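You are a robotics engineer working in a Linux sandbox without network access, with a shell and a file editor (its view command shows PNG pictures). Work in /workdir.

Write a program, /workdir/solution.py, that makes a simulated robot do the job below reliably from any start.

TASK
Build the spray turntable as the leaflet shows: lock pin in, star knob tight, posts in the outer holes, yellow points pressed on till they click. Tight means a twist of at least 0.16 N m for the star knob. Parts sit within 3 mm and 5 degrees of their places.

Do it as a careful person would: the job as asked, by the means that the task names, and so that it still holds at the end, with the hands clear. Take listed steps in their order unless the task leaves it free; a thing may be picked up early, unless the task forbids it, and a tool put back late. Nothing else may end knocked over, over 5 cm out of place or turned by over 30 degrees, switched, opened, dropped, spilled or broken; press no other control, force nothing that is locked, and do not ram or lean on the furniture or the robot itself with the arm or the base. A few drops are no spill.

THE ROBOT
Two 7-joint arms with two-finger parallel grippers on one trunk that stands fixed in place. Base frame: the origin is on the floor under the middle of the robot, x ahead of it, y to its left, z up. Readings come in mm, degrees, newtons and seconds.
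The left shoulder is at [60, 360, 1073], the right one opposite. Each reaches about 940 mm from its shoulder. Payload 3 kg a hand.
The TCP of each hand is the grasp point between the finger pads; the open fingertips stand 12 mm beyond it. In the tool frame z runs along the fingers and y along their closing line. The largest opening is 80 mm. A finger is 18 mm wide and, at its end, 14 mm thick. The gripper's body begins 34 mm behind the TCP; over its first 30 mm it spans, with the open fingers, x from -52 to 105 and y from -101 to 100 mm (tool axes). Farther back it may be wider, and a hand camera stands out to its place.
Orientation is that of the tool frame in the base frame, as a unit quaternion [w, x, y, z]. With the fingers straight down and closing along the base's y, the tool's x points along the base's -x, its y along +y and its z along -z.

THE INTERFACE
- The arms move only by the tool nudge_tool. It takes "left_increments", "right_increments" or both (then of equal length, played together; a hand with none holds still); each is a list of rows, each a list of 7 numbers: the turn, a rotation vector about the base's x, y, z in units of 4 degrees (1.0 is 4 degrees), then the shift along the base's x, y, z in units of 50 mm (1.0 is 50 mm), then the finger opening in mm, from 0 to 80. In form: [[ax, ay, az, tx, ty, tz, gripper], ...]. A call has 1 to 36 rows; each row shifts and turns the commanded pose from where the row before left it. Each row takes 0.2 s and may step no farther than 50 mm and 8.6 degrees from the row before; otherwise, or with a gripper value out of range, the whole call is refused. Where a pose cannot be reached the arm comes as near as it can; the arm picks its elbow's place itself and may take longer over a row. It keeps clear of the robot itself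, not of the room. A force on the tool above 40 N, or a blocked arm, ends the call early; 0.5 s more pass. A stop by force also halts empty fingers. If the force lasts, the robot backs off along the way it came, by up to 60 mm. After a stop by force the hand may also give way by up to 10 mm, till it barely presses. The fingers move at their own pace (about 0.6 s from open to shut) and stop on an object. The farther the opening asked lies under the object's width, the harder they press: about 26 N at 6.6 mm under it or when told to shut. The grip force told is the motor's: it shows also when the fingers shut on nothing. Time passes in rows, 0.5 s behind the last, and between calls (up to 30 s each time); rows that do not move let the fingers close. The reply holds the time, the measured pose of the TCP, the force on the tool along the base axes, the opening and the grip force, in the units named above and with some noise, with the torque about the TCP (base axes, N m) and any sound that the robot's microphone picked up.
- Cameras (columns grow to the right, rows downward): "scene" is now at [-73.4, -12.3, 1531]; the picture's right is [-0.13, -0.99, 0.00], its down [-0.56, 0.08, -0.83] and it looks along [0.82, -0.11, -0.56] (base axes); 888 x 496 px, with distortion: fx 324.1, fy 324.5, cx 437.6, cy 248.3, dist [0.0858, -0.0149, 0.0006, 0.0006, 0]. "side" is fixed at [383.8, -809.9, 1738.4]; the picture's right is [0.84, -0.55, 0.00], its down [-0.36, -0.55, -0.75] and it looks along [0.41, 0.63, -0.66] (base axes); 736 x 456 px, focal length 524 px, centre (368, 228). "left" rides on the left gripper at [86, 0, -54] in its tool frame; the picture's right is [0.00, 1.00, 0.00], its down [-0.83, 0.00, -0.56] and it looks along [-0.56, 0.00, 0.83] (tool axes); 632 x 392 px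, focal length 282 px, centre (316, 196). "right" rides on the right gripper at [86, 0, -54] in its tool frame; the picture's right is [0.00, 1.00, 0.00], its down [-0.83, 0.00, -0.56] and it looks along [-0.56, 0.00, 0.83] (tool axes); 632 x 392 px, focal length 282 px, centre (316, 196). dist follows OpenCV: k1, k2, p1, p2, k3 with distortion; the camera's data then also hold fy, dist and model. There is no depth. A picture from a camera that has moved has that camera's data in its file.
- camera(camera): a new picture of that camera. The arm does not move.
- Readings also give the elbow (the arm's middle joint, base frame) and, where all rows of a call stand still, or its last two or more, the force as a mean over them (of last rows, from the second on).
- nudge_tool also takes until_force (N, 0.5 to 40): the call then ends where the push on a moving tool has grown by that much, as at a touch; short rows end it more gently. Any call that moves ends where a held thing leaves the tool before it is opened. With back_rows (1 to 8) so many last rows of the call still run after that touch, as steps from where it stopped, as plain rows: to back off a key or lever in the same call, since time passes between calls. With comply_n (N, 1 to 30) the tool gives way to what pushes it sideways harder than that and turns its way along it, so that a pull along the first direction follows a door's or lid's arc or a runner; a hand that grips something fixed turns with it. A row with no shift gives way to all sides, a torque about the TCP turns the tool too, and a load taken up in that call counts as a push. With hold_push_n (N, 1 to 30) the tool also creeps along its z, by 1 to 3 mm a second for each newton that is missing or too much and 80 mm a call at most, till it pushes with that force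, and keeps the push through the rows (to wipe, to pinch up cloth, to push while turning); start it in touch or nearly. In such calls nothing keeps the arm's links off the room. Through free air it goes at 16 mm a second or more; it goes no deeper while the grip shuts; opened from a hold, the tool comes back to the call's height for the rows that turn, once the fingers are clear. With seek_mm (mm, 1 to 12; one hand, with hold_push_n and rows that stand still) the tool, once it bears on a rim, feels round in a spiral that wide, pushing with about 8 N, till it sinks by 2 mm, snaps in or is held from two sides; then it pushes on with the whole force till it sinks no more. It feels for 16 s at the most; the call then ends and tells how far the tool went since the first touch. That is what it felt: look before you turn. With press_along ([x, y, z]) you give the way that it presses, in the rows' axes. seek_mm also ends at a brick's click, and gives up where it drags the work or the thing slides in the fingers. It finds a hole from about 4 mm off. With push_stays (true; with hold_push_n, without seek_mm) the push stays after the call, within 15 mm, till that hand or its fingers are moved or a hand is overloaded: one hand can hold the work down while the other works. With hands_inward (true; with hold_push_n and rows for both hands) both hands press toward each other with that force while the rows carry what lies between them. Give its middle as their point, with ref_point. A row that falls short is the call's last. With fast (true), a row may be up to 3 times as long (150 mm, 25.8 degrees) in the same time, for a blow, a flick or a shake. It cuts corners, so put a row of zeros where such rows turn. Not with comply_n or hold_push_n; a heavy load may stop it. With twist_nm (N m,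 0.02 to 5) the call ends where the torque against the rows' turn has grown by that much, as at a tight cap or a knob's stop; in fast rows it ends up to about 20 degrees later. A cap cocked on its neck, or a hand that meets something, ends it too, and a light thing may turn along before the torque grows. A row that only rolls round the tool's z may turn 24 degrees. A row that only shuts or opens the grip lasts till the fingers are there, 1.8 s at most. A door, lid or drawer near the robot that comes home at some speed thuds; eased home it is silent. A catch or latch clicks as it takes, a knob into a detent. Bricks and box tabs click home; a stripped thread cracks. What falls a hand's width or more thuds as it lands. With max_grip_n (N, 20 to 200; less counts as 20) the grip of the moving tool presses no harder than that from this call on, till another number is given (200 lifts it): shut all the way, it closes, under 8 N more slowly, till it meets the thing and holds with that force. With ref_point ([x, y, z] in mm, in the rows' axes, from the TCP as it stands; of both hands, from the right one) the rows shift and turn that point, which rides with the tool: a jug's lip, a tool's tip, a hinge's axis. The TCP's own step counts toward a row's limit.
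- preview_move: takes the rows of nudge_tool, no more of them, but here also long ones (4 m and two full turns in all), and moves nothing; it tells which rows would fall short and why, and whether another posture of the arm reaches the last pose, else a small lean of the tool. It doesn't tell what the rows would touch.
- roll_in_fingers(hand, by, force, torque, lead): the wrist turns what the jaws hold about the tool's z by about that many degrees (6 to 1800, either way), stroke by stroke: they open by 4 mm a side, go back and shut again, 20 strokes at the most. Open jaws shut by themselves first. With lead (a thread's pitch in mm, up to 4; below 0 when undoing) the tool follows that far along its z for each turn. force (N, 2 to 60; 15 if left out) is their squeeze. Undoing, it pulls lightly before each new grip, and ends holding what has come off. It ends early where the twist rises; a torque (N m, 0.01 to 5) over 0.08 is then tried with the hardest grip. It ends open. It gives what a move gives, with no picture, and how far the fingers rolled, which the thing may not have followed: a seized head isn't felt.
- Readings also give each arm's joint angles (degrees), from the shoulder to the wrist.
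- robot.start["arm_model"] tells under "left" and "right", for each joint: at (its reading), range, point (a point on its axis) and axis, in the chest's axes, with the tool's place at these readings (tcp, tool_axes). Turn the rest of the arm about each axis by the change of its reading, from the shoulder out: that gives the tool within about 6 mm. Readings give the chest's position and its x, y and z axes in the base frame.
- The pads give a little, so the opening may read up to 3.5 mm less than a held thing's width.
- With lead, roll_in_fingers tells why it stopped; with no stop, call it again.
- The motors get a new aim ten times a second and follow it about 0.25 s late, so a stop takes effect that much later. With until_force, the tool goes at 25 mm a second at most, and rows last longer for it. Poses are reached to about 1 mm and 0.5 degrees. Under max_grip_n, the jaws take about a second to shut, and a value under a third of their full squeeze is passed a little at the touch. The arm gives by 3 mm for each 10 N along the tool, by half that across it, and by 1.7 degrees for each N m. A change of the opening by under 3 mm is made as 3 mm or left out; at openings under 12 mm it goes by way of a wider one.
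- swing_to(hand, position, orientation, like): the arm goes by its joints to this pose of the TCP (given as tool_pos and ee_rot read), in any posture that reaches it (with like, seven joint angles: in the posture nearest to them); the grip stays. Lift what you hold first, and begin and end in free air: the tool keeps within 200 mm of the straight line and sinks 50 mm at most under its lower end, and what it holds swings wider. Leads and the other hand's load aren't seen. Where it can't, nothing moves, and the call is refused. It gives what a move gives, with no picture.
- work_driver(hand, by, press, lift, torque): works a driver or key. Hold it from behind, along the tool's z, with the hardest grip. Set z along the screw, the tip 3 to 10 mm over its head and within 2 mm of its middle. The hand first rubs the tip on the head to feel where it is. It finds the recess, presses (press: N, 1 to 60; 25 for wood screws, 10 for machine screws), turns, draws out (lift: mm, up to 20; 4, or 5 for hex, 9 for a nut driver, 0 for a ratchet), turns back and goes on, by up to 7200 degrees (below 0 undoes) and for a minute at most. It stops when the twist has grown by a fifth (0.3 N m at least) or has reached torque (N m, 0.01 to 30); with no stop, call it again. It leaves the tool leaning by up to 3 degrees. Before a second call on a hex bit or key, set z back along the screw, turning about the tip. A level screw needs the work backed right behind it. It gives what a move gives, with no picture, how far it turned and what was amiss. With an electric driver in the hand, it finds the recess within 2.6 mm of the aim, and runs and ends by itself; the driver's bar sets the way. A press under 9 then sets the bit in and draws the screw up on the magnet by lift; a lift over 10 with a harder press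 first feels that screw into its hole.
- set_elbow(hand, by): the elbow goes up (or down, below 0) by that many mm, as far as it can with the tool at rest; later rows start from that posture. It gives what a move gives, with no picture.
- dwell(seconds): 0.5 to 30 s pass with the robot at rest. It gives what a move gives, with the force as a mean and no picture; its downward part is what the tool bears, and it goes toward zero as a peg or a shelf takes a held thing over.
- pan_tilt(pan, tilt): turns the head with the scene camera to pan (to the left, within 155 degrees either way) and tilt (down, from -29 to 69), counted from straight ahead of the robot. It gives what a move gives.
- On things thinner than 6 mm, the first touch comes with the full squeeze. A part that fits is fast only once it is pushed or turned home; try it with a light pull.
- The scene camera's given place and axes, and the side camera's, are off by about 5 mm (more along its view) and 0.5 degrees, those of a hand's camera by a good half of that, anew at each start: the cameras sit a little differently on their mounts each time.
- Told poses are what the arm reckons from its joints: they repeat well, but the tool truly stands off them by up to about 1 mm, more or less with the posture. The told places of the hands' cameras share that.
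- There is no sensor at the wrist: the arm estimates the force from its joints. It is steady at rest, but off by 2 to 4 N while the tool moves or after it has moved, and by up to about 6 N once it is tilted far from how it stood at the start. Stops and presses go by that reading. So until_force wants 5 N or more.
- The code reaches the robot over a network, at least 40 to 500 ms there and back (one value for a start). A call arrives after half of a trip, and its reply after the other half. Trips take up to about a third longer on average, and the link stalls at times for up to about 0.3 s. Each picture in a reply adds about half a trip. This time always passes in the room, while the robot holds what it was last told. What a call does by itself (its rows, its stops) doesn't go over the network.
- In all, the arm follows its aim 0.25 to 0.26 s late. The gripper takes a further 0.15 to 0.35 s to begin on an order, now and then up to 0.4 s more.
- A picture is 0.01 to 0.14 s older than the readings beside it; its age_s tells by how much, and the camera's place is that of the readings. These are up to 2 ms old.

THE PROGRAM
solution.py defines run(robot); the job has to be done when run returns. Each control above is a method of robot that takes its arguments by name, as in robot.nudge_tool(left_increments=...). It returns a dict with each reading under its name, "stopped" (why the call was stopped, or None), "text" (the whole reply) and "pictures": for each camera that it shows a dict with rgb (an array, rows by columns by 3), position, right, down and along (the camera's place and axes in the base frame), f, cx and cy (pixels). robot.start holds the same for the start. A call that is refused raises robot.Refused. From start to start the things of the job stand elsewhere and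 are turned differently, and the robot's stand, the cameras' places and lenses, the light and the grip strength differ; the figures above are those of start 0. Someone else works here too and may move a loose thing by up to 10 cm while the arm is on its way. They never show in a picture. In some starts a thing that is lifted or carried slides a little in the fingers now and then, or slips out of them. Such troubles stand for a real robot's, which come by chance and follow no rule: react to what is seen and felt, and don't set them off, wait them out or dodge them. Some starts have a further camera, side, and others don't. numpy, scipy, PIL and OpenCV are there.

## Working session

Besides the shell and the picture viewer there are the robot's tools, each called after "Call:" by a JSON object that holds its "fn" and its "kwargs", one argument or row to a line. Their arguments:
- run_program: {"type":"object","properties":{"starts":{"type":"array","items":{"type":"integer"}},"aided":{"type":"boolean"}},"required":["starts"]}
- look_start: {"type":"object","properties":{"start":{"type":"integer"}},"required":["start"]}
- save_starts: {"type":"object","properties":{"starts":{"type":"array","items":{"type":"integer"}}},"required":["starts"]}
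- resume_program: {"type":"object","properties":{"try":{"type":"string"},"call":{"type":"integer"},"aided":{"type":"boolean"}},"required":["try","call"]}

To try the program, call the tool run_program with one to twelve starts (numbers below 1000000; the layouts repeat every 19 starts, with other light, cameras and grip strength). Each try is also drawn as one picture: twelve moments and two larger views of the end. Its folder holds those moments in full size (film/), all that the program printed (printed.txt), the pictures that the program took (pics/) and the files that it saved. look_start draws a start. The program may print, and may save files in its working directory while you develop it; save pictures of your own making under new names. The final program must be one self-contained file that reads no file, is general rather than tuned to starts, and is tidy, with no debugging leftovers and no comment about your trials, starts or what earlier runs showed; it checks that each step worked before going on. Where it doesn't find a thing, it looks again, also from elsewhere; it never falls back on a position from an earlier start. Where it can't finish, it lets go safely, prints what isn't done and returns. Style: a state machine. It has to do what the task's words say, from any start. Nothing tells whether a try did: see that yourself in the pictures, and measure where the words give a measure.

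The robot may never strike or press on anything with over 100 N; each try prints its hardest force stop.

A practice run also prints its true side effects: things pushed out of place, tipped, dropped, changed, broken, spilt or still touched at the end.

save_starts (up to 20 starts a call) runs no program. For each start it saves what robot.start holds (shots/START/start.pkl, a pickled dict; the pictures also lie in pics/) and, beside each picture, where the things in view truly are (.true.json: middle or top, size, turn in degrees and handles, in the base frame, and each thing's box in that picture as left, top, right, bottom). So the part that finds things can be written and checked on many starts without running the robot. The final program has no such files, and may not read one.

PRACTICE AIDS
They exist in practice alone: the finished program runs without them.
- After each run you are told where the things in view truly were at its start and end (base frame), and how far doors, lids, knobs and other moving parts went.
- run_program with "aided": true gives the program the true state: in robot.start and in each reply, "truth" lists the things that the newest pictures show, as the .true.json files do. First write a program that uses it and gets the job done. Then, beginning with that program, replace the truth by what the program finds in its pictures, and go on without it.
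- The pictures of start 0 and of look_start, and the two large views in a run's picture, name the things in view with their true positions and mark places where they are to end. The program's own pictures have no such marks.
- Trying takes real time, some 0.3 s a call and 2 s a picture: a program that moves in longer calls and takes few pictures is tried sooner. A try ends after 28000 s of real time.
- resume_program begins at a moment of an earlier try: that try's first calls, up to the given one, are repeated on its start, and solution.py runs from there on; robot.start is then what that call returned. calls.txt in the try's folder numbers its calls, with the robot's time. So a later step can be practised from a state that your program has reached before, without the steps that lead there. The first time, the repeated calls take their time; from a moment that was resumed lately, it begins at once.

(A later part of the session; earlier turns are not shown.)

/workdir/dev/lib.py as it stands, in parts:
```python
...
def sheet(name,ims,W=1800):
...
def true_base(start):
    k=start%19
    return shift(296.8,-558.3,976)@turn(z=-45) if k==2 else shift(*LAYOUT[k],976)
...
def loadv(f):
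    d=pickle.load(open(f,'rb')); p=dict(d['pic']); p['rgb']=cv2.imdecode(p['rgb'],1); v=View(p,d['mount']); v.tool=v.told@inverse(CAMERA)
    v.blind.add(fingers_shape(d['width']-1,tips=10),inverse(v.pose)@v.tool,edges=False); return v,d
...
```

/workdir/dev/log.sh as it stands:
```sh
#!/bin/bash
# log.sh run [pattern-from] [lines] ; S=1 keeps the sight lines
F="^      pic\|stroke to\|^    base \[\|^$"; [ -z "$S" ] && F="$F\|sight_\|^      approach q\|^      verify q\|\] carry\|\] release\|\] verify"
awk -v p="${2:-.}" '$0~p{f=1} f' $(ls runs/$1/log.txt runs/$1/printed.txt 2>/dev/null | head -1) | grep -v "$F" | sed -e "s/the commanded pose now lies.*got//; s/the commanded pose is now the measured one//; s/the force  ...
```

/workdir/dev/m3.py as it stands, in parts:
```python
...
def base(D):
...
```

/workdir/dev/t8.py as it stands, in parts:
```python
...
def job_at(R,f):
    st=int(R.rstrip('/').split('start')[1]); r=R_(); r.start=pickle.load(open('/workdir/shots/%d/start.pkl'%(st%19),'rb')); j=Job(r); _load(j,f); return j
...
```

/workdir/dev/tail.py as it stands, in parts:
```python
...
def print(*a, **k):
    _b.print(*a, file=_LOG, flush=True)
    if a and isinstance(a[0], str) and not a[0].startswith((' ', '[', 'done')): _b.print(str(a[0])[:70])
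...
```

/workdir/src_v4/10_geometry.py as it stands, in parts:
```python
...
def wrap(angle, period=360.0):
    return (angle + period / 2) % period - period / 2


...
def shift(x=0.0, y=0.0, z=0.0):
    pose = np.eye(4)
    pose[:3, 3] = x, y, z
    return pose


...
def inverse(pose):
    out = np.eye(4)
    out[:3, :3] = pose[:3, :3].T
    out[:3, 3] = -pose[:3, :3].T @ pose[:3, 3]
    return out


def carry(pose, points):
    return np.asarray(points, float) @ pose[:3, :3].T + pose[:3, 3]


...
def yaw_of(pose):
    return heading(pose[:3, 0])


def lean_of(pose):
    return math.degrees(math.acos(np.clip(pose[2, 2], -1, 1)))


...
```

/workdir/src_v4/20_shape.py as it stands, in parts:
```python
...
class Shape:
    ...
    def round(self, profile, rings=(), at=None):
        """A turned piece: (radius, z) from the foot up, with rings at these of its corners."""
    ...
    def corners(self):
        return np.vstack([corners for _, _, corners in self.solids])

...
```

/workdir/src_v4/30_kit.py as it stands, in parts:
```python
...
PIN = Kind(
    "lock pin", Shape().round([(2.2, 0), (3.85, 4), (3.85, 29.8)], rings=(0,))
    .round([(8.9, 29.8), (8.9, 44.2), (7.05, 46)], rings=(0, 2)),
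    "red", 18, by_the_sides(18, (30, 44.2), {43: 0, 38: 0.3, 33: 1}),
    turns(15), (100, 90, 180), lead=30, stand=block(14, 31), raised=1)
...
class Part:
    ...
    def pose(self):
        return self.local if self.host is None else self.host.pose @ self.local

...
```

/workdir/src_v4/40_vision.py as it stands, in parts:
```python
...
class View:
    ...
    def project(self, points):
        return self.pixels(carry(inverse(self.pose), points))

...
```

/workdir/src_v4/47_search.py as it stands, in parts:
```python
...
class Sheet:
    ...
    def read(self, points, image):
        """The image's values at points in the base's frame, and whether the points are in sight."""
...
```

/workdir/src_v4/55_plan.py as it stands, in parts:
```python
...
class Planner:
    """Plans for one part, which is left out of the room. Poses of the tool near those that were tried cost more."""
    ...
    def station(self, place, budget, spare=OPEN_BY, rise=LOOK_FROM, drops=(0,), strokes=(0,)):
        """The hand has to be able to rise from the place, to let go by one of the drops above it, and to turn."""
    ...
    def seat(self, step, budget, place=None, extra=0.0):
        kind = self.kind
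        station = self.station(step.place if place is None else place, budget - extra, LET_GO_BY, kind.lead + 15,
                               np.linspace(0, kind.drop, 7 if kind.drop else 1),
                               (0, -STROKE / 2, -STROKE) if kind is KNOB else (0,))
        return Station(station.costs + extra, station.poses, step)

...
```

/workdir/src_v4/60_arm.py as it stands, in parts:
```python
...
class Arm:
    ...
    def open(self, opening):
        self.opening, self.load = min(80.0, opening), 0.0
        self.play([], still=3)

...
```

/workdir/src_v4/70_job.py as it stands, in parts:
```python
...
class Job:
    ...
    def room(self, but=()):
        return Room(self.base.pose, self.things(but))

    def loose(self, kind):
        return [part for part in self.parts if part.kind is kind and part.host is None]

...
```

```bash
cd /workdir && awk '/== star knob/{f=1} f' runs/018_start43/log.txt | grep -v "^      pic" | sed -n 72,110p | sed -e "s/the commanded pose now lies.*got//; s/  */ /g" | cut -c1-170; ls runs/018_start43 | grep -v "pkl$"; ls runs/018_start43/film; sed -n 540,552p runs/018_start43/calls.txt | cut -c1-400
```

```text
 stroke to w50.1 z1091.2 twist -0.20
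 stroke to w50.1 z1090.4 twist -0.18
 stroke to w50.1 z1090.7 twist -0.22
 stroke to w49.8 z1090.3 twist -0.18
 stroke to w50.4 z1090.1 twist -0.11
 stroke to w50.4 z1090.8 twist -0.33
 stroke to w49.8 z1089.7 twist -0.01
 stroke to w50.1 z1090.4 twist -0.20
 stroke to w49.5 z1090.2 twist -0.15
 stroke to w50.4 z1090.6 twist -0.21
 stroke to w50.4 z1090.4 twist -0.13
 stroke to w50.1 z1090.1 twist -0.19
 stroke to w49.8 z1090.6 twist -0.21
 stroke to w50.4 z1090.9 twist -0.19
 stroke to w49.5 z1089.7 twist -0.15
 stroke to w50.1 z1089.7 twist -0.10
 stroke to w49.5 z1090.1 twist -0.21
tighten: the knob does not get tight
 #839 ['until_force'] ['left hand out of reach, approached as far as the arm can: row 6 (row 6: the arm is stretched; short by 6.0 mm and 0.0 degrees)'] [774.3, -62.7, 11
[839 t1551 c0.0] recover 
survey: the left arm did not reach its pose
[843 t1562 c0.0] recover 
[885 t1610 c8.8] survey 
 star knob [ 11.57 24.51 100.61] lean 38 
 SEARCH star knob 0.08; star knob 0.00; star knob 0.00; star knob 0.04; star knob 0.32; star knob 0.00 missing []
 base [755.09 -84.88 976.19] yaw -0.17 left [ 0.75 -0.23 -2.83 -0.17 0.1 -0.07] right [ 0.2 1.14 -1.97 0.29 -0.38 0.23]
[885 t1610 c0.0] choose == star knob tight: right cost 6.3 grip [ 0. 0. 23.] yaw 36 lean 23 -> yaw 180 lean 20 mounting True
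 approach q0.34 d [ 2.76 -1.54 -0. ] r [ 0. -0. 0.82]
approach: the star knob is not where it was
[889 t1623 c0.0] recover 
[901 t1635 c0.4] survey 

 SEARCH missing []
 base [755.09 -84.88 976.19] yaw -0.17 left [ 0.75 -0.23 -2.83 -0.17 0.1 -0.07] right [ 0.2 1.14 -1.97 0.29 -0.38 0.23]
[901 t1635 c0.0] choose == star knob tight: right cost 6.3 grip [ 0. 0. 23.] yaw 36 lean 23 -> yaw 180 lean 20 mounting True
 approach q0.34 d [ 2.82 -1.39 0. ] r [ 0. -0. 0.07]
approach: the star knob is not where it was
[905 t1641 c0.0] recover 
[917 t1654 c0.6] survey 
calls.txt
film
film.png
log.txt
pics
printed.txt
solution.py
00_0s.png
01_47s.png
02_113s.png
03_192s.png
04_298s.png
05_472s.png
06_727s.png
07_898s.png
08_1105s.png
09_1360s.png
10_1769s.png
11_2122s.png
540 886.0 s camera
541 889.0 s nudge_tool
542 890.6 s nudge_tool
543 893.0 s nudge_tool
544 894.7 s nudge_tool
545 897.7 s nudge_tool
546 899.7 s nudge_tool
547 902.1 s nudge_tool
548 903.9 s nudge_tool
549 906.6 s nudge_tool
550 908.2 s nudge_tool
551 910.6 s nudge_tool
552 912.4 s nudge_tool
```

```bash
cd /workdir && python3 -c "
from PIL import Image
ims=[Image.open('runs/018_start43/film/'+n) for n in ('07_898s.png','08_1105s.png','09_1360s.png','10_1769s.png')]
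print(ims[0].size)
w,h=ims[0].size
S=Image.new('RGB',(2*w,2*h))
for i,m in enumerate(ims): S.paste(m,((i%2)*w,(i//2)*h))
S.save('pics/a.png')
"; tail -5 runs/018_start43/printed.txt | cut -c1-600; cat runs/018_start43/film/*.json 2>/dev/null | head -c 300
```

```text
(640, 400)
no grasp suits the star knob as it lies
no grasp suits the star knob as it lies
no grasp suits the star knob as it lies
giving up: star knob tight did not work in 14 tries
not done: star knob tight; post 1 in its outer hole; post 2 in its out
```

View /workdir/pics/a.png

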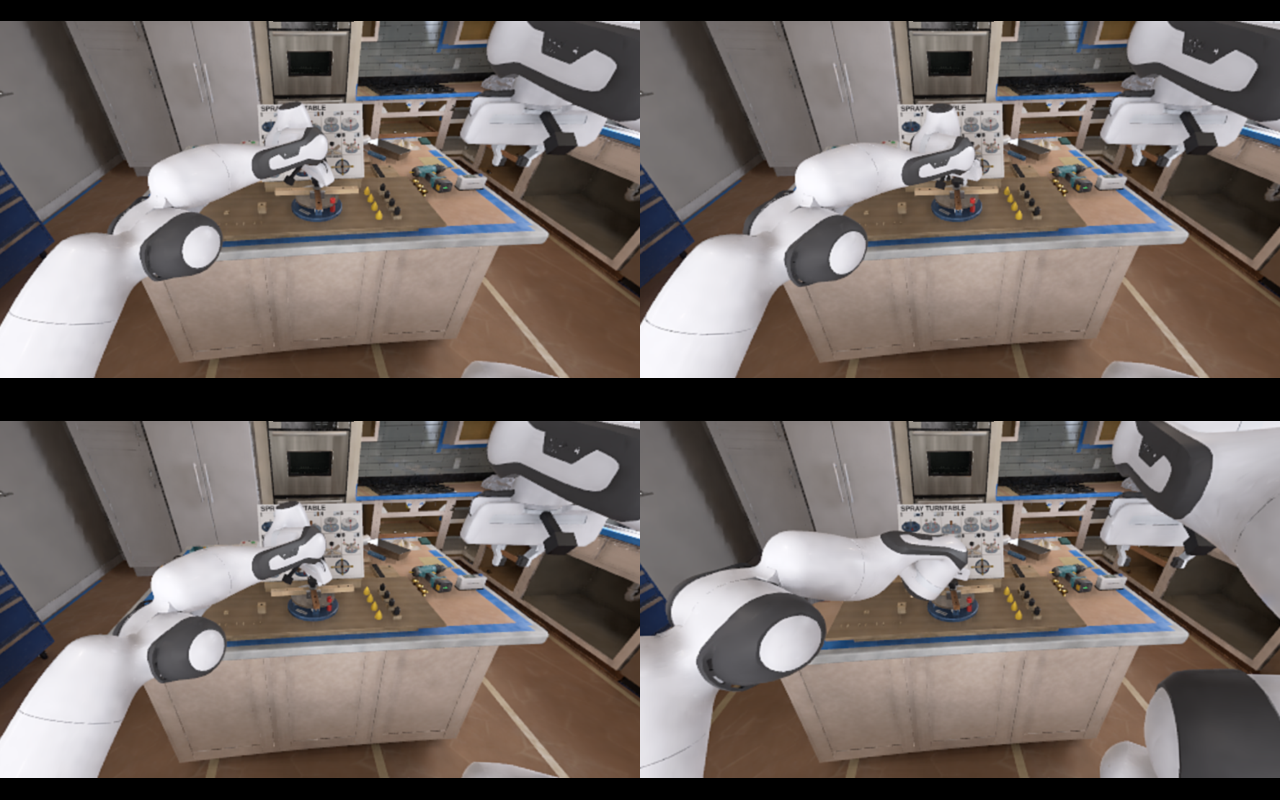

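```bash
cd /workdir && cat dev/t8.py | head -40; cat dev/t2.py | head -40; dev/log.sh 018_start40 "done: platter" 14
```

```text
# t8.py RUN Uindex... : replay surveys offline
exec(open('/workdir/dev/lib.py').read())
_t=open('/workdir/dev/tail.py').read(); exec(_t[_t.index('def _load'):_t.index('def run(robot)')])
class R_: pass
def survey_views(R,n0):
    marks=sorted(int(os.path.basename(f)[1:-4]) for f in glob.glob(R+'[su]*.pkl')); n1=min([m for m in marks if m>n0]+[99999])
    fs=sorted((int(os.path.basename(f)[1:-4]),f) for f in glob.glob(R+'v*.pkl'))
    vs=[loadv(f) for n,f in fs if n0<n<=n1]
    return [(v,d) for v,d in vs if d['mount'] is not None and d['state']=='survey'],n1
def job_at(R,f):
    st=int(R.rstrip('/').split('start')[1]); r=R_(); r.start=pickle.load(open('/workdir/shots/%d/start.pkl'%(st%19),'rb')); j=Job(r); _load(j,f); return j
def report(j,TP,old=()):
    bad=[]
    for p in j.parts:
        if p is j.base or p.host is not None: continue
        if not any(k is p.kind and alike(k,p.pose,q,4.5,12) for k,q in TP): bad.append('%s%s %s lean %.0f'%('' if p in old else 'NEW ',p.kind.name,carry(inverse(j.base.pose),p.middle).round(),lean_of(p.pose)))
    return 'missing %s wrong %s'%([k.name for k in KINDS if j.missing(k)],bad)
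if __name__=='__main__' and 'NORUN' not in globals():
    R='runs/'+sys.argv[1]+'/'; st=int(sys.argv[1].split('start')[1]); TB=true_base(st); TP=true_parts(TB)+[(PLATTER,TB@shift(z=48))]
    first=min(glob.glob(R+'s*.pkl'),key=lambda f:int(os.path.basename(f)[1:-4]))
    verbose=os.environ.get('V')
    for a in sys.argv[2:]:
        fresh=a.endswith('f'); n0=int(a.rstrip('f')); vs,n1=survey_views(R,n0)
        if n0==0: j=job_at(R,first); j.parts=[j.base]; j.stands=[]; j.step=None
        else:
            j=job_at(R,R+'u%03d.pkl'%n0); j.parts=[p for p in j.parts if p is j.base or p.host]
            if fresh: j.stands=[]
            else:
                j.parts+=[Part(k,p) for k,p in true_parts(TB) if k not in (ROLLER,BUSHING,PLATTER)]
                j.stands=[(p.kind.stand,raised(p.pose,-p.kind.raised)) for p in j.parts if p.kind.stand]
        old=list(j.parts); DEBUG.clear(); DEBUG2.clear(); t0=time.time(); j.recognise([v for v,d in vs])
        print(a,len(vs),'views %.0fs'%(time.time()-t0),report(j,TP,old),'dropped',[p.kind.name for p in old if p not in j.parts])
        print('    ',' '.join('%s %.2f'%(n[:5],f.score) for n,_,f in DEBUG))
        if verbose:
            for e in DEBUG2:
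                if e[0] in verbose.split(','): print('       ',*e)
exec(open('/workdir/dev/lib.py').read())
class R: pass
def setup(st):
    r=R(); r.start=pickle.load(open('/workdir/shots/%d/start.pkl'%st,'rb')); j=Job(r); B=true_base(st)
    j.base=Part(BASE,B); j.steps=leaflet_steps(j.base); j.parts=[j.base]+[Part(k,p) for k,p in true_parts(B)]
    j.stands=[(p.kind.stand,raised(p.pose,-p.kind.raised)) for p in j.parts if p.kind.stand]
    j.workers=[a for a in j.arms if j.strain_of_look(a,carry(B,25*UP),230)<3]
    return j
d=lambda T:'%4.0f/%2.0f'%(yaw_and_lean(T)[0],np.linalg.norm(yaw_and_lean(T)[1]))
if __name__=='__main__' and 'NORUN' not in globals():
  for st in map(int,sys.argv[1:]):
    j=setup(st); print('start',st)
    while any(s.part is None for s in j.steps):
        t0=time.time(); r=j.choose(); m=j.move
        if r!=j.approach: print(j.step.name,r.__name__); break
        print('  %-26s %-5s %4.1f'%(j.step.name,m.arm.name,m.cost),m.grip.pose[:3,3].round(1),d(m.source@m.grip.pose),'->',d(m.goal@m.grip.pose),'' if m.step else 'DETOUR %s'%carry(inverse(j.base.pose),m.goal[:3,3]),'drop %.0f'%(m.goal-j.step.place)[2,3] if m.step else '','%.1fs'%(time.time()-t0))
        j.part.local=m.goal
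        if m.step: j.mount(j.step,j.part,j.step.final)
done: platter on the bushing
[216 t438 c0.3] choose 
no grasp suits the lock pin as it lies
[216 t438 c0.1] drag 
[228 t459 c6.6] survey 
 SEARCH long arm 0.07; long arm 0.03; long arm 0.07; long arm 0.26; long arm 0.10; long arm 0.23 missing ['long arm']
[268 t526 c4.4] survey 
 long arm [ 49.03 -394.47 9. ] lean 0 
 SEARCH long arm 0.68 missing []
[268 t526 c0.1] choose 
no grasp suits the lock pin as it lies
[268 t526 c0.1] drag 
[280 t547 c4.8] survey 
 SEARCH long arm 0.05; long arm 0.05; long arm 0.09; long arm 0.05; long arm 0.14; long arm 0.16 missing ['long arm']
```

```bash
cd /workdir && cat > /tmp/a.py <<'E'
NORUN=1
exec(open('/workdir/dev/t8.py').read())
j=job_at('runs/018_start40/','runs/018_start40/s216.pkl')
print([a.name for a in j.workers], j.base.pose[:3,3], yaw_of(j.base.pose))
pin=j.loose(PIN)[0]; print(carry(inverse(j.base.pose),pin.pose[:3,3]), lean_of(pin.pose))
for s,p in j.stands: print('stand',s.corners().max(0), carry(inverse(j.base.pose),p[:3,3]))
for p in j.parts: print(p.kind.name, carry(inverse(j.base.pose),p.pose[:3,3]), round(wrap(yaw_of(p.pose)-yaw_of(j.base.pose)),1))
pl=Planner(j.workers,j.room([pin]),PIN)
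src=pl.station(pin.pose,200); seat=pl.seat(j.steps[6],200)
print('src',np.sort(src.costs.ravel())[:8],'seat',np.sort(seat.costs.ravel())[:8])
for g,a,b in zip(pl.grips,src.costs[0],seat.costs[0]):
    if np.isfinite(a) or np.isfinite(b): print(g.pose[:3,3].round(1), round(180-lean_of(g.pose)), round(g.cost,1), round(a,1), round(b,1))
E
python3 /tmp/a.py | head -70
```

```text
['right'] [ 297.28 -558.45  976.8 ] -44.86285680845694
[-51.39 -53.65  43.97] 150.6263055415242
stand [14.  14.   1.5] [-78.55 269.18  -0.  ]
stand [14.  14.   1.5] [-78.66 211.21  -0.  ]
stand [14.  14.   1.5] [-78.36 327.36  -0.  ]
stand [14.  14.   1.5] [-78.61 385.84  -0.  ]
stand [14. 14. 15.] [ -28.94 -274.99   -0.  ]
stand [14. 14. 15.] [  27.69 -274.98   -0.  ]
stand [14. 14. 15.] [  83.78 -275.07   -0.  ]
stand [14. 14. 15.] [ -85.29 -275.03   -0.  ]
stand [14. 14. 31.] [ -8.6  199.88   0.  ]
stand [8. 8. 7.] [ -8.9  327.37   0.  ]
base [0. 0. 0.] 0.0
platter [-0. -0. 46.] -0.6
roller [62. -0. 32.] 44.4
roller [-62.   0.  32.] 44.4
roller [ 0. 62. 32.] 44.4
roller [ -0. -62.  32.] 44.4
star knob [ -9.55 262.1   -0.  ] 29.8
post [ -28.94 -274.99    1.  ] 0.0
post [  27.69 -274.98    1.  ] 0.0
post [  83.78 -275.07    1.  ] 0.0
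post [ -85.29 -275.03    1.  ] 0.0
point [ -28.82 -211.67    0.  ] 51.3
point [  27.76 -211.53    0.  ] 3.0
point [  84.56 -211.36    0.  ] 5.3
point [ -85.16 -211.77    0.  ] -21.6
bushing [ 0. -0. 16.] 0.0
washer [ -9.44 328.01   7.  ] -0.0
long arm [  48.82 -394.57    0.  ] -0.0
short arm [  14.76 -335.1     0.  ] -0.0
lock pin [-51.39 -53.65  43.97] -19.5
src [inf inf inf inf inf inf inf inf] seat [0.83 0.89 1.43 1.45 1.5  1.58 1.86 2.  ]
[-4.2  0.  46.5] 50 5.3 inf 9.8
[-6.1  0.  48.1] 50 11.5 inf 8.3
[-3.5  0.  47.2] 40 5.9 inf 5.9
[-5.1  0.  49.1] 40 11.4 inf 5.8
[-1.5  0.  45.6] 30 2.0 inf 5.4
[-2.8  0.  47.8] 30 5.8 inf 3.9
[-4.   0.  49.9] 30 11.3 inf 3.4
[-1.   0.  45.8] 20 2.2 inf 4.0
[-1.9  0.  48.2] 20 6.0 inf 2.5
[-2.7  0.  50.5] 20 11.2 inf 2.0
[-0.5  0.  46. ] 10 2.1 inf 2.2
[-1.   0.  48.4] 10 5.9 inf 1.9
[-1.4  0.  50.9] 10 11.1 inf 1.6
[ 0.  0. 43.] 0 0.0 inf 4.6
[-0.  0. 46.] 0 2.3 inf 2.4
[-0.   0.  48.5] 0 5.8 inf 2.3
[-0.  0. 51.] 0 11.0 inf 2.1
[ 0.5  0.  46. ] 10 2.1 inf 1.5
[ 1.   0.  48.4] 10 5.9 inf 0.9
[ 1.4  0.  50.9] 10 11.1 inf 0.8
[ 1.   0.  45.8] 20 2.2 inf 3.5
[ 1.9  0.  48.2] 20 6.0 inf 2.0
[ 2.7  0.  50.5] 20 11.2 inf 1.5
[ 1.5  0.  45.6] 30 2.0 inf 5.0
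[ 2.7  0.  47.8] 30 5.8 inf 3.5
[ 4.   0.  49.9] 30 11.3 inf 3.1
[ 3.5  0.  47.2] 40 5.9 inf 5.6
[ 5.1  0.  49.1] 40 11.4 inf 5.6
[ 4.2  0.  46.5] 50 5.3 inf 9.6
[ 6.1  0.  48.1] 50 11.5 inf 8.1
[ 2.6  0.  44.5] 60 1.4 inf 12.7
[ 4.8  0.  45.8] 60 4.8 inf 12.7
[ 6.9  0.  47. ] 60 11.6 inf 11.2
[ 7.5  0.  45.7] 70 11.7 inf 16.1
[-2.7  0.  45.5] 20 4.0 inf 4.0
[-1.4  0.  45.9] 10 3.9 inf 2.2
[-0.   0.  43.5] 0 1.7 inf 3.1
```

```bash
cd /workdir && dev/log.sh 018_start40 "." 400 | grep -n -i "pin\|survey\|SEARCH\|:.*not \|recover\|==" | head -40 | cut -c1-200
```

```text
3:[42 t72 c20.8] survey 
18: lock pin [ -8.6 199.88 24. ] lean 0 
23: SEARCH platter 0.32; platter 0.32; platter 0.32; platter 0.60; roller 0.53; roller 0.58; roller 0.59; roller 0.59; star knob 0.74; post 0.61; post 0.61; post 0.63; post 0.61; point 0.87; po
24:[42 t72 c0.4] choose == roller 1 in its fork: right cost 1.3 grip [3. 0. 0.] yaw -46 lean 0 -> yaw -45 lean 0
31:[64 t136 c0.1] choose == roller 2 in its fork: right cost 2.2 grip [3. 0. 0.] yaw -45 lean 0 -> yaw 45 lean 0
38:[86 t176 c0.1] choose == roller 3 in its fork: right cost 2.8 grip [3. 0. 0.] yaw -43 lean 0 -> yaw -135 lean 10
44:[105 t214 c0.1] choose == roller 4 in its fork: right cost 7.7 grip [5.42 0. 0.96] yaw 135 lean 10 -> yaw 135 lean 10
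48:[117 t241 c0.0] recover 
52:[138 t278 c1.8] survey 
53: lock pin [-52.22 -64.9 23.93] lean 151 
54: SEARCH lock pin 0.43; lock pin 0.43; lock pin 0.00; lock pin 0.57 missing []
55:[138 t278 c0.1] choose == roller 4 in its fork: right cost 7.3 grip [5.42 0. 0.96] yaw -44 lean 10 -> yaw 135 lean 10
61:[158 t317 c0.6] choose == bushing on the spindle: right cost 2.2 grip [ 0. 0. 40.] yaw 10 lean 0 -> yaw -45 lean 0
67:done: bushing on the spindle
68:[188 t376 c0.4] choose == platter on the bushing: right cost 2.9 grip [ 0. 0. 25.] yaw 45 lean 10 -> yaw 45 lean 10
77:no grasp suits the lock pin as it lies
79:[228 t459 c6.6] survey 
80: SEARCH long arm 0.07; long arm 0.03; long arm 0.07; long arm 0.26; long arm 0.10; long arm 0.23 missing ['long arm']
81:[268 t526 c4.4] survey 
83: SEARCH long arm 0.68 missing []
85:no grasp suits the lock pin as it lies
87:[280 t547 c4.8] survey 
88: SEARCH long arm 0.05; long arm 0.05; long arm 0.09; long arm 0.05; long arm 0.14; long arm 0.16 missing ['long arm']
89:[322 t616 c4.6] survey 
91: SEARCH long arm 0.68 missing []
93:no grasp suits the lock pin as it lies
95:[334 t635 c0.9] survey 
96: SEARCH missing []
98:no grasp suits the lock pin as it lies
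100:[346 t655 c6.2] survey 
102: SEARCH long arm 0.11; long arm 0.07; long arm 0.03; long arm 0.12; long arm 0.31; long arm 0.06 missing []
104:no grasp suits the lock pin as it lies
106:[358 t679 c0.8] survey 
107: SEARCH missing []
109:no grasp suits the lock pin as it lies
111:[370 t700 c1.0] survey 
112: SEARCH missing []
114:no grasp suits the lock pin as it lies
116:[382 t719 c0.9] survey 
117: SEARCH missing []
```

```bash
cd /workdir && dev/log.sh 018_start52 "== lock pin" 16 | cut -c1-150; dev/log.sh 018_start46 "." 300 | grep -n "lock pin\|recover\|put_away" | head; cat dev/lib.py | head -60; cat dev/t14.py
```

```text
[239 t406 c0.3] choose == lock pin in: right cost 2.3 grip [-0. 0. 46.] yaw 45 lean 0 -> yaw 15 lean 0
[244 t422 c0.3] approach 
[250 t432 c0.0] grasp w 16.7 gf 34 q [ 15. 29. 29. 89. -15. 66. 2.]
 #253 [] ['row 6 (right hand): the held thing left the tool; '] [572.4, -69.5, 1091.1] [0.0, 0.4, 1.2]
carry: the part has left the fingers
[255 t441 c0.0] recover 
[267 t456 c4.4] survey 
 lock pin [-28.66 79.62 32.75] lean 40 
 SEARCH lock pin 0.29; lock pin 0.39; lock pin 0.00; lock pin 0.38; lock pin 0.50 missing []
[267 t456 c0.1] choose == lock pin in: right cost 7.1 grip [-1.03 0. 45.82] yaw 125 lean 22 -> yaw 45 lean 20
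approach: the lock pin is not where it was
[271 t468 c0.0] recover 
[283 t484 c0.6] survey 
 SEARCH missing []
[283 t484 c0.1] choose == lock pin in: right cost 7.1 grip [-1.03 0. 45.82] yaw 125 lean 22 -> yaw 45 lean 20
approach: the lock pin is not where it was
18: lock pin [ -9.13 199.33 24. ] lean 0 
28:[77 t121 c0.0] recover 
29:[77 t121 c0.0] put_away 
35:[102 t151 c0.0] recover 
40:[118 t169 c0.0] recover 
45:[134 t186 c0.0] recover 
50:[150 t204 c0.0] recover 
55:[166 t222 c0.0] recover 
60:[182 t240 c0.0] recover 
66:[198 t261 c0.0] recover 
import pickle,sys,glob,json,time,os
for f in sorted(glob.glob('/workdir/src/*.py')): exec(compile(open(f).read(),f,'exec'))
np.set_printoptions(precision=2,suppress=True,linewidth=170)
def overlay(view, items, sc=4, pad=15, rot=True, crop=True, colours=None):
    im=cv2.resize(view.rgb[:,:,::-1].astype(np.uint8),None,fx=sc,fy=sc,interpolation=cv2.INTER_CUBIC)
    allp=[np.zeros((0,2))]
    for i,(shape,pose) in enumerate(items):
        _,px,_=visible_edges(view,shape,inverse(view.pose)@pose,limit=5000)
        allp.append(px)
        for p in px[::1 if sc>2 else 2]:
            q=np.round((p+0.5)*sc-0.5).astype(int); im[q[1],q[0]:q[0]+(2 if sc>2 else 1)]=colours[i] if colours else (0,255,0)
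    allp=np.vstack(allp)
    if len(allp) and crop:
        lo=(np.maximum(allp.min(0)-pad,0)*sc).astype(int); hi=((allp.max(0)+pad)*sc).astype(int)
        im=im[lo[1]:hi[1],lo[0]:hi[0]]
    return np.ascontiguousarray(im[::-1,::-1]) if rot else im
def sheet(name,ims,W=1800):
    rows=[];cur=[];w=0
    for i in ims:
        if i.shape[1]>W: i=i[:,:W]
        if w+i.shape[1]>W and cur: rows.append(cur);cur=[];w=0
        cur.append(i);w+=i.shape[1]
    rows.append(cur);out=[]
    for r in rows:
        H=max(i.shape[0] for i in r); m=np.hstack([np.pad(i,((0,H-i.shape[0]),(0,0),(0,0))) for i in r]); out.append(m)
    W=max(m.shape[1] for m in out)
    cv2.imwrite(f'/workdir/pics/{name}.png',np.vstack([np.pad(m,((0,0),(0,W-m.shape[1]),(0,0))) for m in out]))
LAYOUT={1:(605,-35),4:(605,-35),0:(755,-85),5:(755,-85),8:(755,-85),11:(755,-35),13:(755,-35),6:(705,-85),15:(705,-85),18:(705,-85),12:(705,-35),7:(655,-85),17:(655,-85),16:(655,15),3:(605,15),9:(605,-85),10:(605,-135),14:(605,-135)}
def true_base(start):
    k=start%19
    return shift(296.8,-558.3,976)@turn(z=-45) if k==2 else shift(*LAYOUT[k],976)
def true_parts(B):
    L=[(ROLLER,shift(-80,y,14)@turn(y=90)) for y in (211,269,327,385)]
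    L+=[(BUSHING,shift(-10,385)),(PLATTER,shift(125,315)),(PIN,shift(-10,200,1)),(LONG_ARM,shift(50,-395)),(SHORT_ARM,shift(15,-335)),(WASHER,shift(-10,327,7)),(KNOB,shift(-10,262)@turn(z=90))]
    L+=[(POST,shift(-85+56*i,-275,1)) for i in range(4)]+[(CONE,shift(-85+56*i,-212)) for i in range(4)]
    return [(k,B@p) for k,p in L]
def loadv(f):
    d=pickle.load(open(f,'rb')); p=dict(d['pic']); p['rgb']=cv2.imdecode(p['rgb'],1); v=View(p,d['mount']); v.tool=v.told@inverse(CAMERA)
    v.blind.add(fingers_shape(d['width']-1,tips=10),inverse(v.pose)@v.tool,edges=False); return v,d
def show(v,sc=1): return cv2.resize(np.ascontiguousarray(v.rgb[::-1,::-1,::-1]).astype(np.uint8),None,fx=sc,fy=sc,interpolation=cv2.INTER_CUBIC)
exec(open('/workdir/dev/lib.py').read())
# t14.py RUN:n ... : whole pictures with all known parts drawn in
ims=[]; K={k.name:k for k in KINDS+(BASE,)}
for a in sys.argv[1:]:
    R,n=a.split(':'); fs=sorted(glob.glob(f'/workdir/runs/{R}/v*.pkl'),key=lambda f:abs(int(f.split('/v')[-1][:-4])-int(n)))
    v,d=loadv(fs[0]); it=[(K[k].shape,p) for k,p in d['parts'] if k==d['kind'] or d['kind'] is None and k!='base']
    if d['held'] is not None: it=[(K[d['kind']].shape,v.tool@d['held'])]
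    v.rgb=255*(v.rgb/255)**0.75
    ims.append(cv2.resize(overlay(v,it,sc=2,crop=False)[0:600,180:1080],(750,500),interpolation=cv2.INTER_AREA))
sheet('a',ims,W=1500)
```

```bash
cd /workdir && cat > /tmp/a.py <<'E'
exec(open('/workdir/dev/lib.py').read())
ims=[]
B=true_base(52)
P=B@shift(-28,80,25)
fs=sorted(glob.glob('runs/018_start52/v2[5-7]*.pkl'))
for f in fs:
    v,d=loadv(f); n=int(f[-7:-4])
    if not 255<n<272: continue
    px=v.project(P[:3,3]).astype(int); print(f,px)
    c=v.rgb[max(px[1]-55,0):px[1]+55,max(px[0]-55,0):px[0]+55,::-1]
    ims.append(cv2.resize(np.ascontiguousarray(255*(c[::-1,::-1]/255)**0.75).astype(np.uint8),None,fx=3,fy=3,interpolation=cv2.INTER_CUBIC))
sheet('a',ims,W=1400)
E
python3 /tmp/a.py; grep -h "lock pin" runs/018_start52/printed.txt | head -3
```

```text
runs/018_start52/v259.pkl [327 146]
runs/018_start52/v263.pkl [334 161]
runs/018_start52/v267.pkl [325 174]
runs/018_start52/v270.pkl [336 218]
approach: the lock pin is not where it was
approach: the lock pin is not where it was
approach: the lock pin is not where it was
```

View /workdir/pics/a.png

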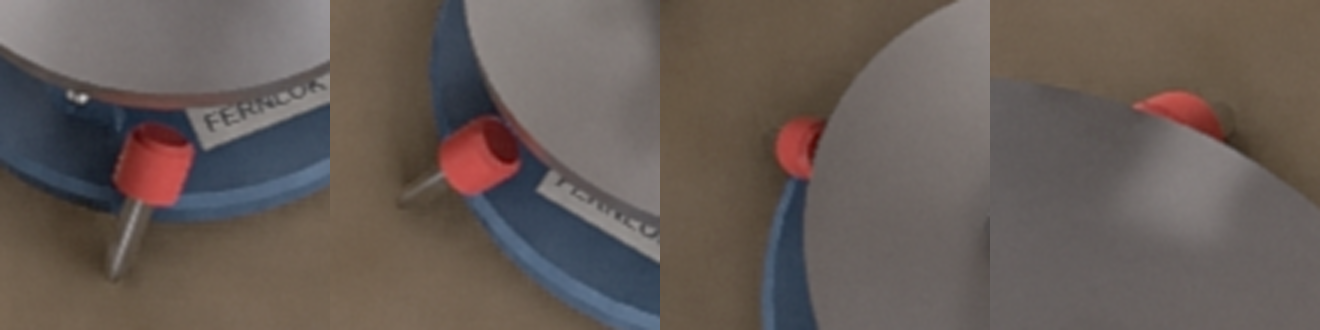

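```bash
cd /workdir && cat > dev/t15.py <<'E'
import re,glob,sys,numpy as np,collections
np.set_printoptions(precision=1,suppress=True,linewidth=170)
rows=collections.defaultdict(list)
for R in sorted(sum((glob.glob('runs/%s_*'%a) for a in sys.argv[2:]),[])):
    f=(glob.glob(R+'/log.txt')+glob.glob(R+'/printed.txt'))[0]; step=arm=None; seek=False
    for l in open(f):
        m=re.search(r'== (.*?): (left|right)',l)
        if m: step=re.sub(r' \d','',m.group(1)); arm=m.group(2)
        if 'seek_mm' in l: seek=True
        m=re.search(r'insert inhand \[(.*?)\] seat \[(.*?)\] at \[(.*?)\]',l)
        if m:
            h,s,a=(np.array(g.split(),float) for g in m.groups()); rows[step].append((R[5:].replace('_start',':'),arm[0],seek,h,s,a)); seek=False
for k,v in rows.items():
    ok=[r for r in v if abs(r[5][2])<4 or k.startswith(('roller','bush','long','short','wash'))and r[5][2]<4]
    print('%-26s n=%d home=%d seek=%d'%(k,len(v),len(ok),sum(r[2] for r in v)))
    if sys.argv[1] in k:
        for r in v: print('    ',r[0],r[1],'seek' if r[2] else '    ','seat',r[4][:2],'at',r[5],'sum',(r[4]+r[5])[:2],'hand',r[3][[0,2,4]])
E
python3 dev/t15.py "lock pin" 017 018 | awk '!/018:43|018:38/ || c++<4'
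```

```text
roller in its fork         n=98 home=92 seek=11
bushing on the spindle     n=21 home=21 seek=1
platter on the bushing     n=21 home=21 seek=21
lock pin in                n=33 home=18 seek=17
     017:21 r      seat [-0.9  0.5] at [ 1.4 -0.1 -0.6] sum [0.5 0.4] hand [-1.4  2.5 -0.5]
     017:22 l seek seat [-0.9 -0. ] at [-0.5 -2.9 40.4] sum [-1.4 -2.9] hand [-0.1 -0.4  1.2]
     017:22 l      seat [-0.9 -0.4] at [ 0.7 -0.3  0.4] sum [-0.3 -0.7] hand [ 0.1 -0.6  2.6]
     017:25 l      seat [0.  0.3] at [ 0.4 -0.3  0.7] sum [0.5 0.1] hand [-0.1 -0.8  0. ]
     017:26 l      seat [-0.9 -0.4] at [0.1 0.4 0.3] sum [-0.8 -0. ] hand [0.2 0.2 0.9]
     017:28 r      seat [-1.2 -1.2] at [0.4 0.1 0.7] sum [-0.8 -1.1] hand [-0.2 -0.4  0.2]
     017:29 r      seat [0.1 0.1] at [0.8 0.2 0.3] sum [0.8 0.3] hand [ 0.1 -0.5  0.6]
     017:30 l      seat [0. 0.] at [-0.2 -0.3  0.3] sum [-0.2 -0.3] hand [-0.6 -0.4  0.1]
     017:31 l      seat [-1.1 -0.2] at [ 0.4 -0.6  0.9] sum [-0.7 -0.8] hand [ 0.1 -0.1  0.2]
     017:33 r      seat [-1.3 -1.6] at [-0.6  0.3 -0. ] sum [-1.9 -1.3] hand [-0.3  0.2  0.5]
     017:35 l      seat [-1.1 -0.2] at [ 0.6 -0.5  0.4] sum [-0.5 -0.6] hand [ 0.2  0.5 -0.2]
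     018:38 r seek seat [-1.5 -1.4] at [-4.8  2.9 39.5] sum [-6.3  1.4] hand [ 0.1 -0.3  0.8]
     018:38 r seek seat [-1.4 -1.2] at [ 2.1  1.6 36.2] sum [0.8 0.3] hand [-0.1 -0.6  1. ]
     018:38 r seek seat [-1.9 -1.4] at [-1.2 -0.2 35.6] sum [-3.1 -1.6] hand [-0.1 -0.7  0.7]
     018:38 r seek seat [-1.5 -1.2] at [ 0.5  5.2 34.8] sum [-1.   3.9] hand [-0.  -0.9  0.4]
     018:39 l seek seat [-0.  -0.4] at [ 0.8  1.1 35.6] sum [0.8 0.7] hand [ 0.1  1.2 -0.8]
     018:39 l seek seat [ 0.2 -0.1] at [ 0.8  0.7 35.5] sum [1.  0.6] hand [-0.2  1.  -0.4]
     018:39 l seek seat [-0.  -0.6] at [ 0.9 -3.5 39.5] sum [ 0.9 -4. ] hand [-0.3  0.7  0.2]
     018:39 l      seat [ 0.  -0.3] at [ 1.2 -0.3  0.8] sum [ 1.2 -0.7] hand [-0.2  0.6  0.6]
     018:41 l      seat [-0.9  0.4] at [ 1.  -0.8  0.9] sum [ 0.  -0.4] hand [ 0.2 -0.6 -1.1]
     018:44 l      seat [-0.5  0.9] at [ 0.3 -0.6  0.2] sum [-0.2  0.4] hand [-0.4 -1.  -0.5]
     018:49 l      seat [-0.9 -0. ] at [ 0.5 -0.5  0. ] sum [-0.4 -0.5] hand [-0.2 -0.5 -1.2]
     018:51 l      seat [-1.7 -0.1] at [ 1.1 -0.1  0.7] sum [-0.6 -0.2] hand [ 0.1 -0.1  0.1]
     018:54 l seek seat [-1.5 -0.1] at [ 2.8 -0.4  0.1] sum [ 1.3 -0.6] hand [-0.8 -0.5 -0.9]
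     018:55 l      seat [-0.8 -0.2] at [ 0.8 -0.   0.1] sum [ 0.1 -0.2] hand [ 0.1 -0.4 -0. ]
long arm in the hub        n=17 home=17 seek=1
short arm in the hub       n=20 home=10 seek=10
washer on the spindle      n=17 home=17 seek=4
star knob tight            n=18 home=17 seek=3
post in its outer hole     n=65 home=61 seek=43
point clicked on           n=71 home=62 seek=23
```

```bash
cd /workdir && python3 dev/t15.py "post" 018 | sed -n '/^post/,/^point/p' | head -32;  python3 dev/t15.py "point" 018 | sed -n '/^point/,$p' | head -34
```

```text
post in its outer hole     n=33 home=29 seek=25
     018:39 r seek seat [4.  1.7] at [ 3.7 -0.4 -0.6] sum [7.7 1.2] hand [-2.2  0.3 -0.9]
     018:39 r seek seat [3.9 1.6] at [ 3.6 -0.  -1. ] sum [7.5 1.6] hand [-3.1  0.4 -0.1]
     018:39 r seek seat [3.2 1.3] at [ 0.2 -2.  19.1] sum [ 3.4 -0.7] hand [-2.5  0.7 -1.1]
     018:39 r seek seat [3.1 1.4] at [ 0.6 -1.4 18.7] sum [ 3.7 -0. ] hand [-2.6  0.6 -1.1]
     018:39 r seek seat [3.1 1.1] at [-1.4 -3.3 18.6] sum [ 1.7 -2.2] hand [-2.7  0.6 -1.2]
     018:39 r seek seat [3.7 1.3] at [ 0.9 -0.7 18.3] sum [4.5 0.7] hand [-2.7  0.5 -1.3]
     018:39 r seek seat [3.3 1.4] at [ 2.9  0.7 -0.2] sum [6.2 2. ] hand [-1.6 -1.4 -1.1]
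     018:39 r seek seat [4.1 1.2] at [ 3.6 -0.1 -0.8] sum [7.7 1.1] hand [ 0.1  0.5 -1.2]
     018:39 r seek seat [4.3 1.2] at [ 3.4  0.7 -0.9] sum [7.8 1.9] hand [-1.9  0.2 -0.7]
     018:41 r seek seat [-1.4 -0.8] at [ 3.5 -0.8 -0.9] sum [ 2.1 -1.5] hand [-1.8  0.4 -1.7]
     018:41 r seek seat [-1.3 -1.6] at [ 4.9  2.2 -1.3] sum [3.6 0.5] hand [-1.8  1.3 -1.1]
     018:41 r seek seat [-2.2 -1.4] at [ 3.6  2.4 -1.3] sum [1.3 0.9] hand [-2.2  1.  -1.1]
     018:41 r seek seat [-0.5 -0.3] at [ 1.9  1.7 -1.6] sum [1.4 1.4] hand [-2.4  1.4 -1.1]
     018:44 r seek seat [-0.3 -0.6] at [ 2.5 -2.  -0.7] sum [ 2.2 -2.6] hand [-1.9  0.3  0.4]
     018:44 r seek seat [ 0.2 -0.8] at [ 1.5  1.  -0.5] sum [1.7 0.2] hand [-1.2 -0.7 -0.3]
     018:44 r seek seat [ 0.3 -0.8] at [ 1.8  0.8 -0.3] sum [ 2.1 -0. ] hand [-1.1 -0.4 -0.9]
     018:44 r seek seat [0.2 0.3] at [ 1.9  0.9 -0.9] sum [2.2 1.3] hand [-0.8 -0.5 -0.4]
     018:49 r seek seat [-2.6 -1.4] at [ 3.8 -0.5 -0.4] sum [ 1.2 -1.9] hand [-1.6  2.1  4. ]
     018:49 r seek seat [-0.7 -2.4] at [ 2.3  1.1 -0.7] sum [ 1.6 -1.3] hand [-1.5  1.6 -0.8]
     018:49 r seek seat [ 1.4 -0.9] at [ 2.1  0.3 -0.6] sum [ 3.5 -0.6] hand [-0.7 -0.6  0.1]
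     018:49 r seek seat [ 0.6 -0.7] at [ 1.6  0.9 -0.3] sum [2.1 0.2] hand [-0.3  0.  -0.1]
     018:51 r      seat [ 1.2 -0.4] at [-0.8  0.2 -0.7] sum [ 0.4 -0.2] hand [-0.6 -0.2 -0.4]
     018:51 r      seat [ 1.1 -1.9] at [ 0.5  1.1 -0.1] sum [ 1.6 -0.8] hand [-0.5  0.1  0.2]
     018:51 r      seat [ 1.2 -1.2] at [ 0.3  0.4 -0.7] sum [ 1.5 -0.8] hand [-0.8  0.1 -0.8]
     018:51 r      seat [ 0.8 -0.6] at [ 0.7 -0.2 -0.5] sum [ 1.5 -0.7] hand [-0.   0.1 -0.1]
     018:54 r seek seat [-1.2  0.2] at [2.5 0.4 0.4] sum [1.3 0.7] hand [-0.6 -0.5  0. ]
     018:54 r seek seat [-0.9  0.6] at [-0.3  0.8  0.6] sum [-1.2  1.4] hand [-0.9 -0.8 -0.5]
     018:54 r      seat [-0.2  0. ] at [0.6 0.5 0.2] sum [0.4 0.6] hand [-1.  -1.3 -1. ]
     018:54 r seek seat [-0.8  1. ] at [1.9 0.8 0.2] sum [1.1 1.7] hand [-0.7 -0.8 -0.4]
     018:55 r      seat [-0.1 -0.7] at [ 1.1  0.2 -0.1] sum [ 1.1 -0.5] hand [-1.  -0.5 -0.2]
     018:55 r      seat [-0.3 -0.1] at [ 0.1  0.7 -0.2] sum [-0.2  0.5] hand [-1.  -0.7 -0.8]
point clicked on           n=29 home=27 seek=9
     018:39 r seek seat [4.4 1.5] at [4.7 1.8 0.7] sum [9.1 3.3] hand [-1.  -0.8 -0.2]
     018:39 r seek seat [4.4 1.2] at [-6.7 -3.2 13.2] sum [-2.4 -2. ] hand [-3.   1.4  1. ]
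     018:39 r      seat [4.8 1.8] at [ 1.3  1.3 -0.5] sum [6.1 3.1] hand [-2.8  0.6  0.3]
     018:39 r seek seat [4.4 1.3] at [2.7 0.9 0.4] sum [7.1 2.3] hand [-0.3 -0.7 -0.1]
     018:39 r seek seat [0. 0.] at [-0.6 -1.  13.3] sum [-0.6 -1. ] hand [-2.1 -0.1 -3.4]
     018:41 l      seat [ 0.9 -1.5] at [ 0.1 -0.3  1.6] sum [ 1.  -1.8] hand [ 0.5  0.4 -0.2]
     018:41 l      seat [ 2.  -1.1] at [-0.3 -0.   2. ] sum [ 1.7 -1.1] hand [ 0.9 -1.4  0.8]
     018:41 r      seat [-1.8 -0.9] at [ 0.9  0.4 -0.2] sum [-0.9 -0.5] hand [-1.1  0.4 -0.5]
     018:41 r seek seat [-0.8 -0.1] at [ 2.9  2.7 -0.4] sum [2.1 2.6] hand [-1.1  0.6 -0.5]
     018:44 r seek seat [ 0.6 -1.4] at [-0.7  2.6  0.7] sum [-0.1  1.2] hand [-0.4 -0.2 -0.4]
     018:44 r      seat [ 0.8 -0.5] at [0.4 0.2 0.8] sum [ 1.2 -0.3] hand [-0.7 -0.1 -0.5]
     018:44 r      seat [ 1.1 -0.5] at [ 0.2 -0.4  0.8] sum [ 1.2 -0.9] hand [-0.6  0.1 -0.5]
     018:44 r      seat [ 0.1 -1.9] at [0.5 0.4 1. ] sum [ 0.6 -1.6] hand [-0.2  0.7 -0.3]
     018:49 r seek seat [ 1.4 -0.4] at [ 2.3 -0.2  1.9] sum [ 3.7 -0.6] hand [-0.6  0.1 -5.3]
     018:49 r      seat [1.9 0.8] at [ 0.1 -0.4  1.6] sum [2.  0.4] hand [ 0.1 -1.2 -1.3]
     018:49 r      seat [ 1.3 -0.4] at [ 0.3 -0.   1. ] sum [ 1.7 -0.4] hand [-1.  -0.7 -0.3]
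     018:49 r      seat [ 1.2 -0.1] at [-0.2 -0.2  1. ] sum [ 1.  -0.3] hand [-0.  -1.  -0.3]
     018:51 r seek seat [ 1.1 -0.9] at [ 0.1 -1.7  1.4] sum [ 1.2 -2.6] hand [-0.2 -0.9 -0.3]
     018:51 r      seat [ 2.6 -1.6] at [0.  0.3 1. ] sum [ 2.6 -1.3] hand [-0.1 -0.7 -1.1]
     018:51 r      seat [ 0.5 -1.6] at [0.6 0.1 0.9] sum [ 1.1 -1.5] hand [-0.   0.1 -0.1]
     018:51 r      seat [1.3 0.5] at [0.2 0.2 0.8] sum [1.5 0.7] hand [ 0.3 -0.7  0.1]
     018:54 l seek seat [-1.1  0.7] at [ 1.1 -1.4  1. ] sum [-0.  -0.7] hand [-0.3  2.8 -6.7]
     018:54 r      seat [0.6 0.5] at [ 0.1 -0.2  1.5] sum [0.8 0.3] hand [ 0.1 -0.9 -0.4]
     018:54 r      seat [0.2 0. ] at [ 0.1 -0.2  1.7] sum [ 0.3 -0.2] hand [ 0.1 -0.9  0.5]
     018:54 r      seat [0.  1.1] at [ 0.3 -0.   1.8] sum [0.3 1. ] hand [ 0.4 -1.2  0. ]
     018:55 r      seat [ 0.2 -0.5] at [0.2 0.4 0.7] sum [ 0.4 -0.2] hand [ 0.2 -0.7  0.3]
     018:55 r      seat [ 0.5 -0.5] at [-0.6  0.2  1. ] sum [-0.1 -0.3] hand [ 0.4 -0.9  0.5]
     018:55 r      seat [ 0.2 -0.6] at [-0.2  0.   0.5] sum [ 0.  -0.6] hand [ 0.4 -0.1  0.5]
     018:55 r      seat [ 0.3 -0.3] at [-0.1 -0.1  0.4] sum [ 0.2 -0.3] hand [-0.8 -1.2 -0. ]
```

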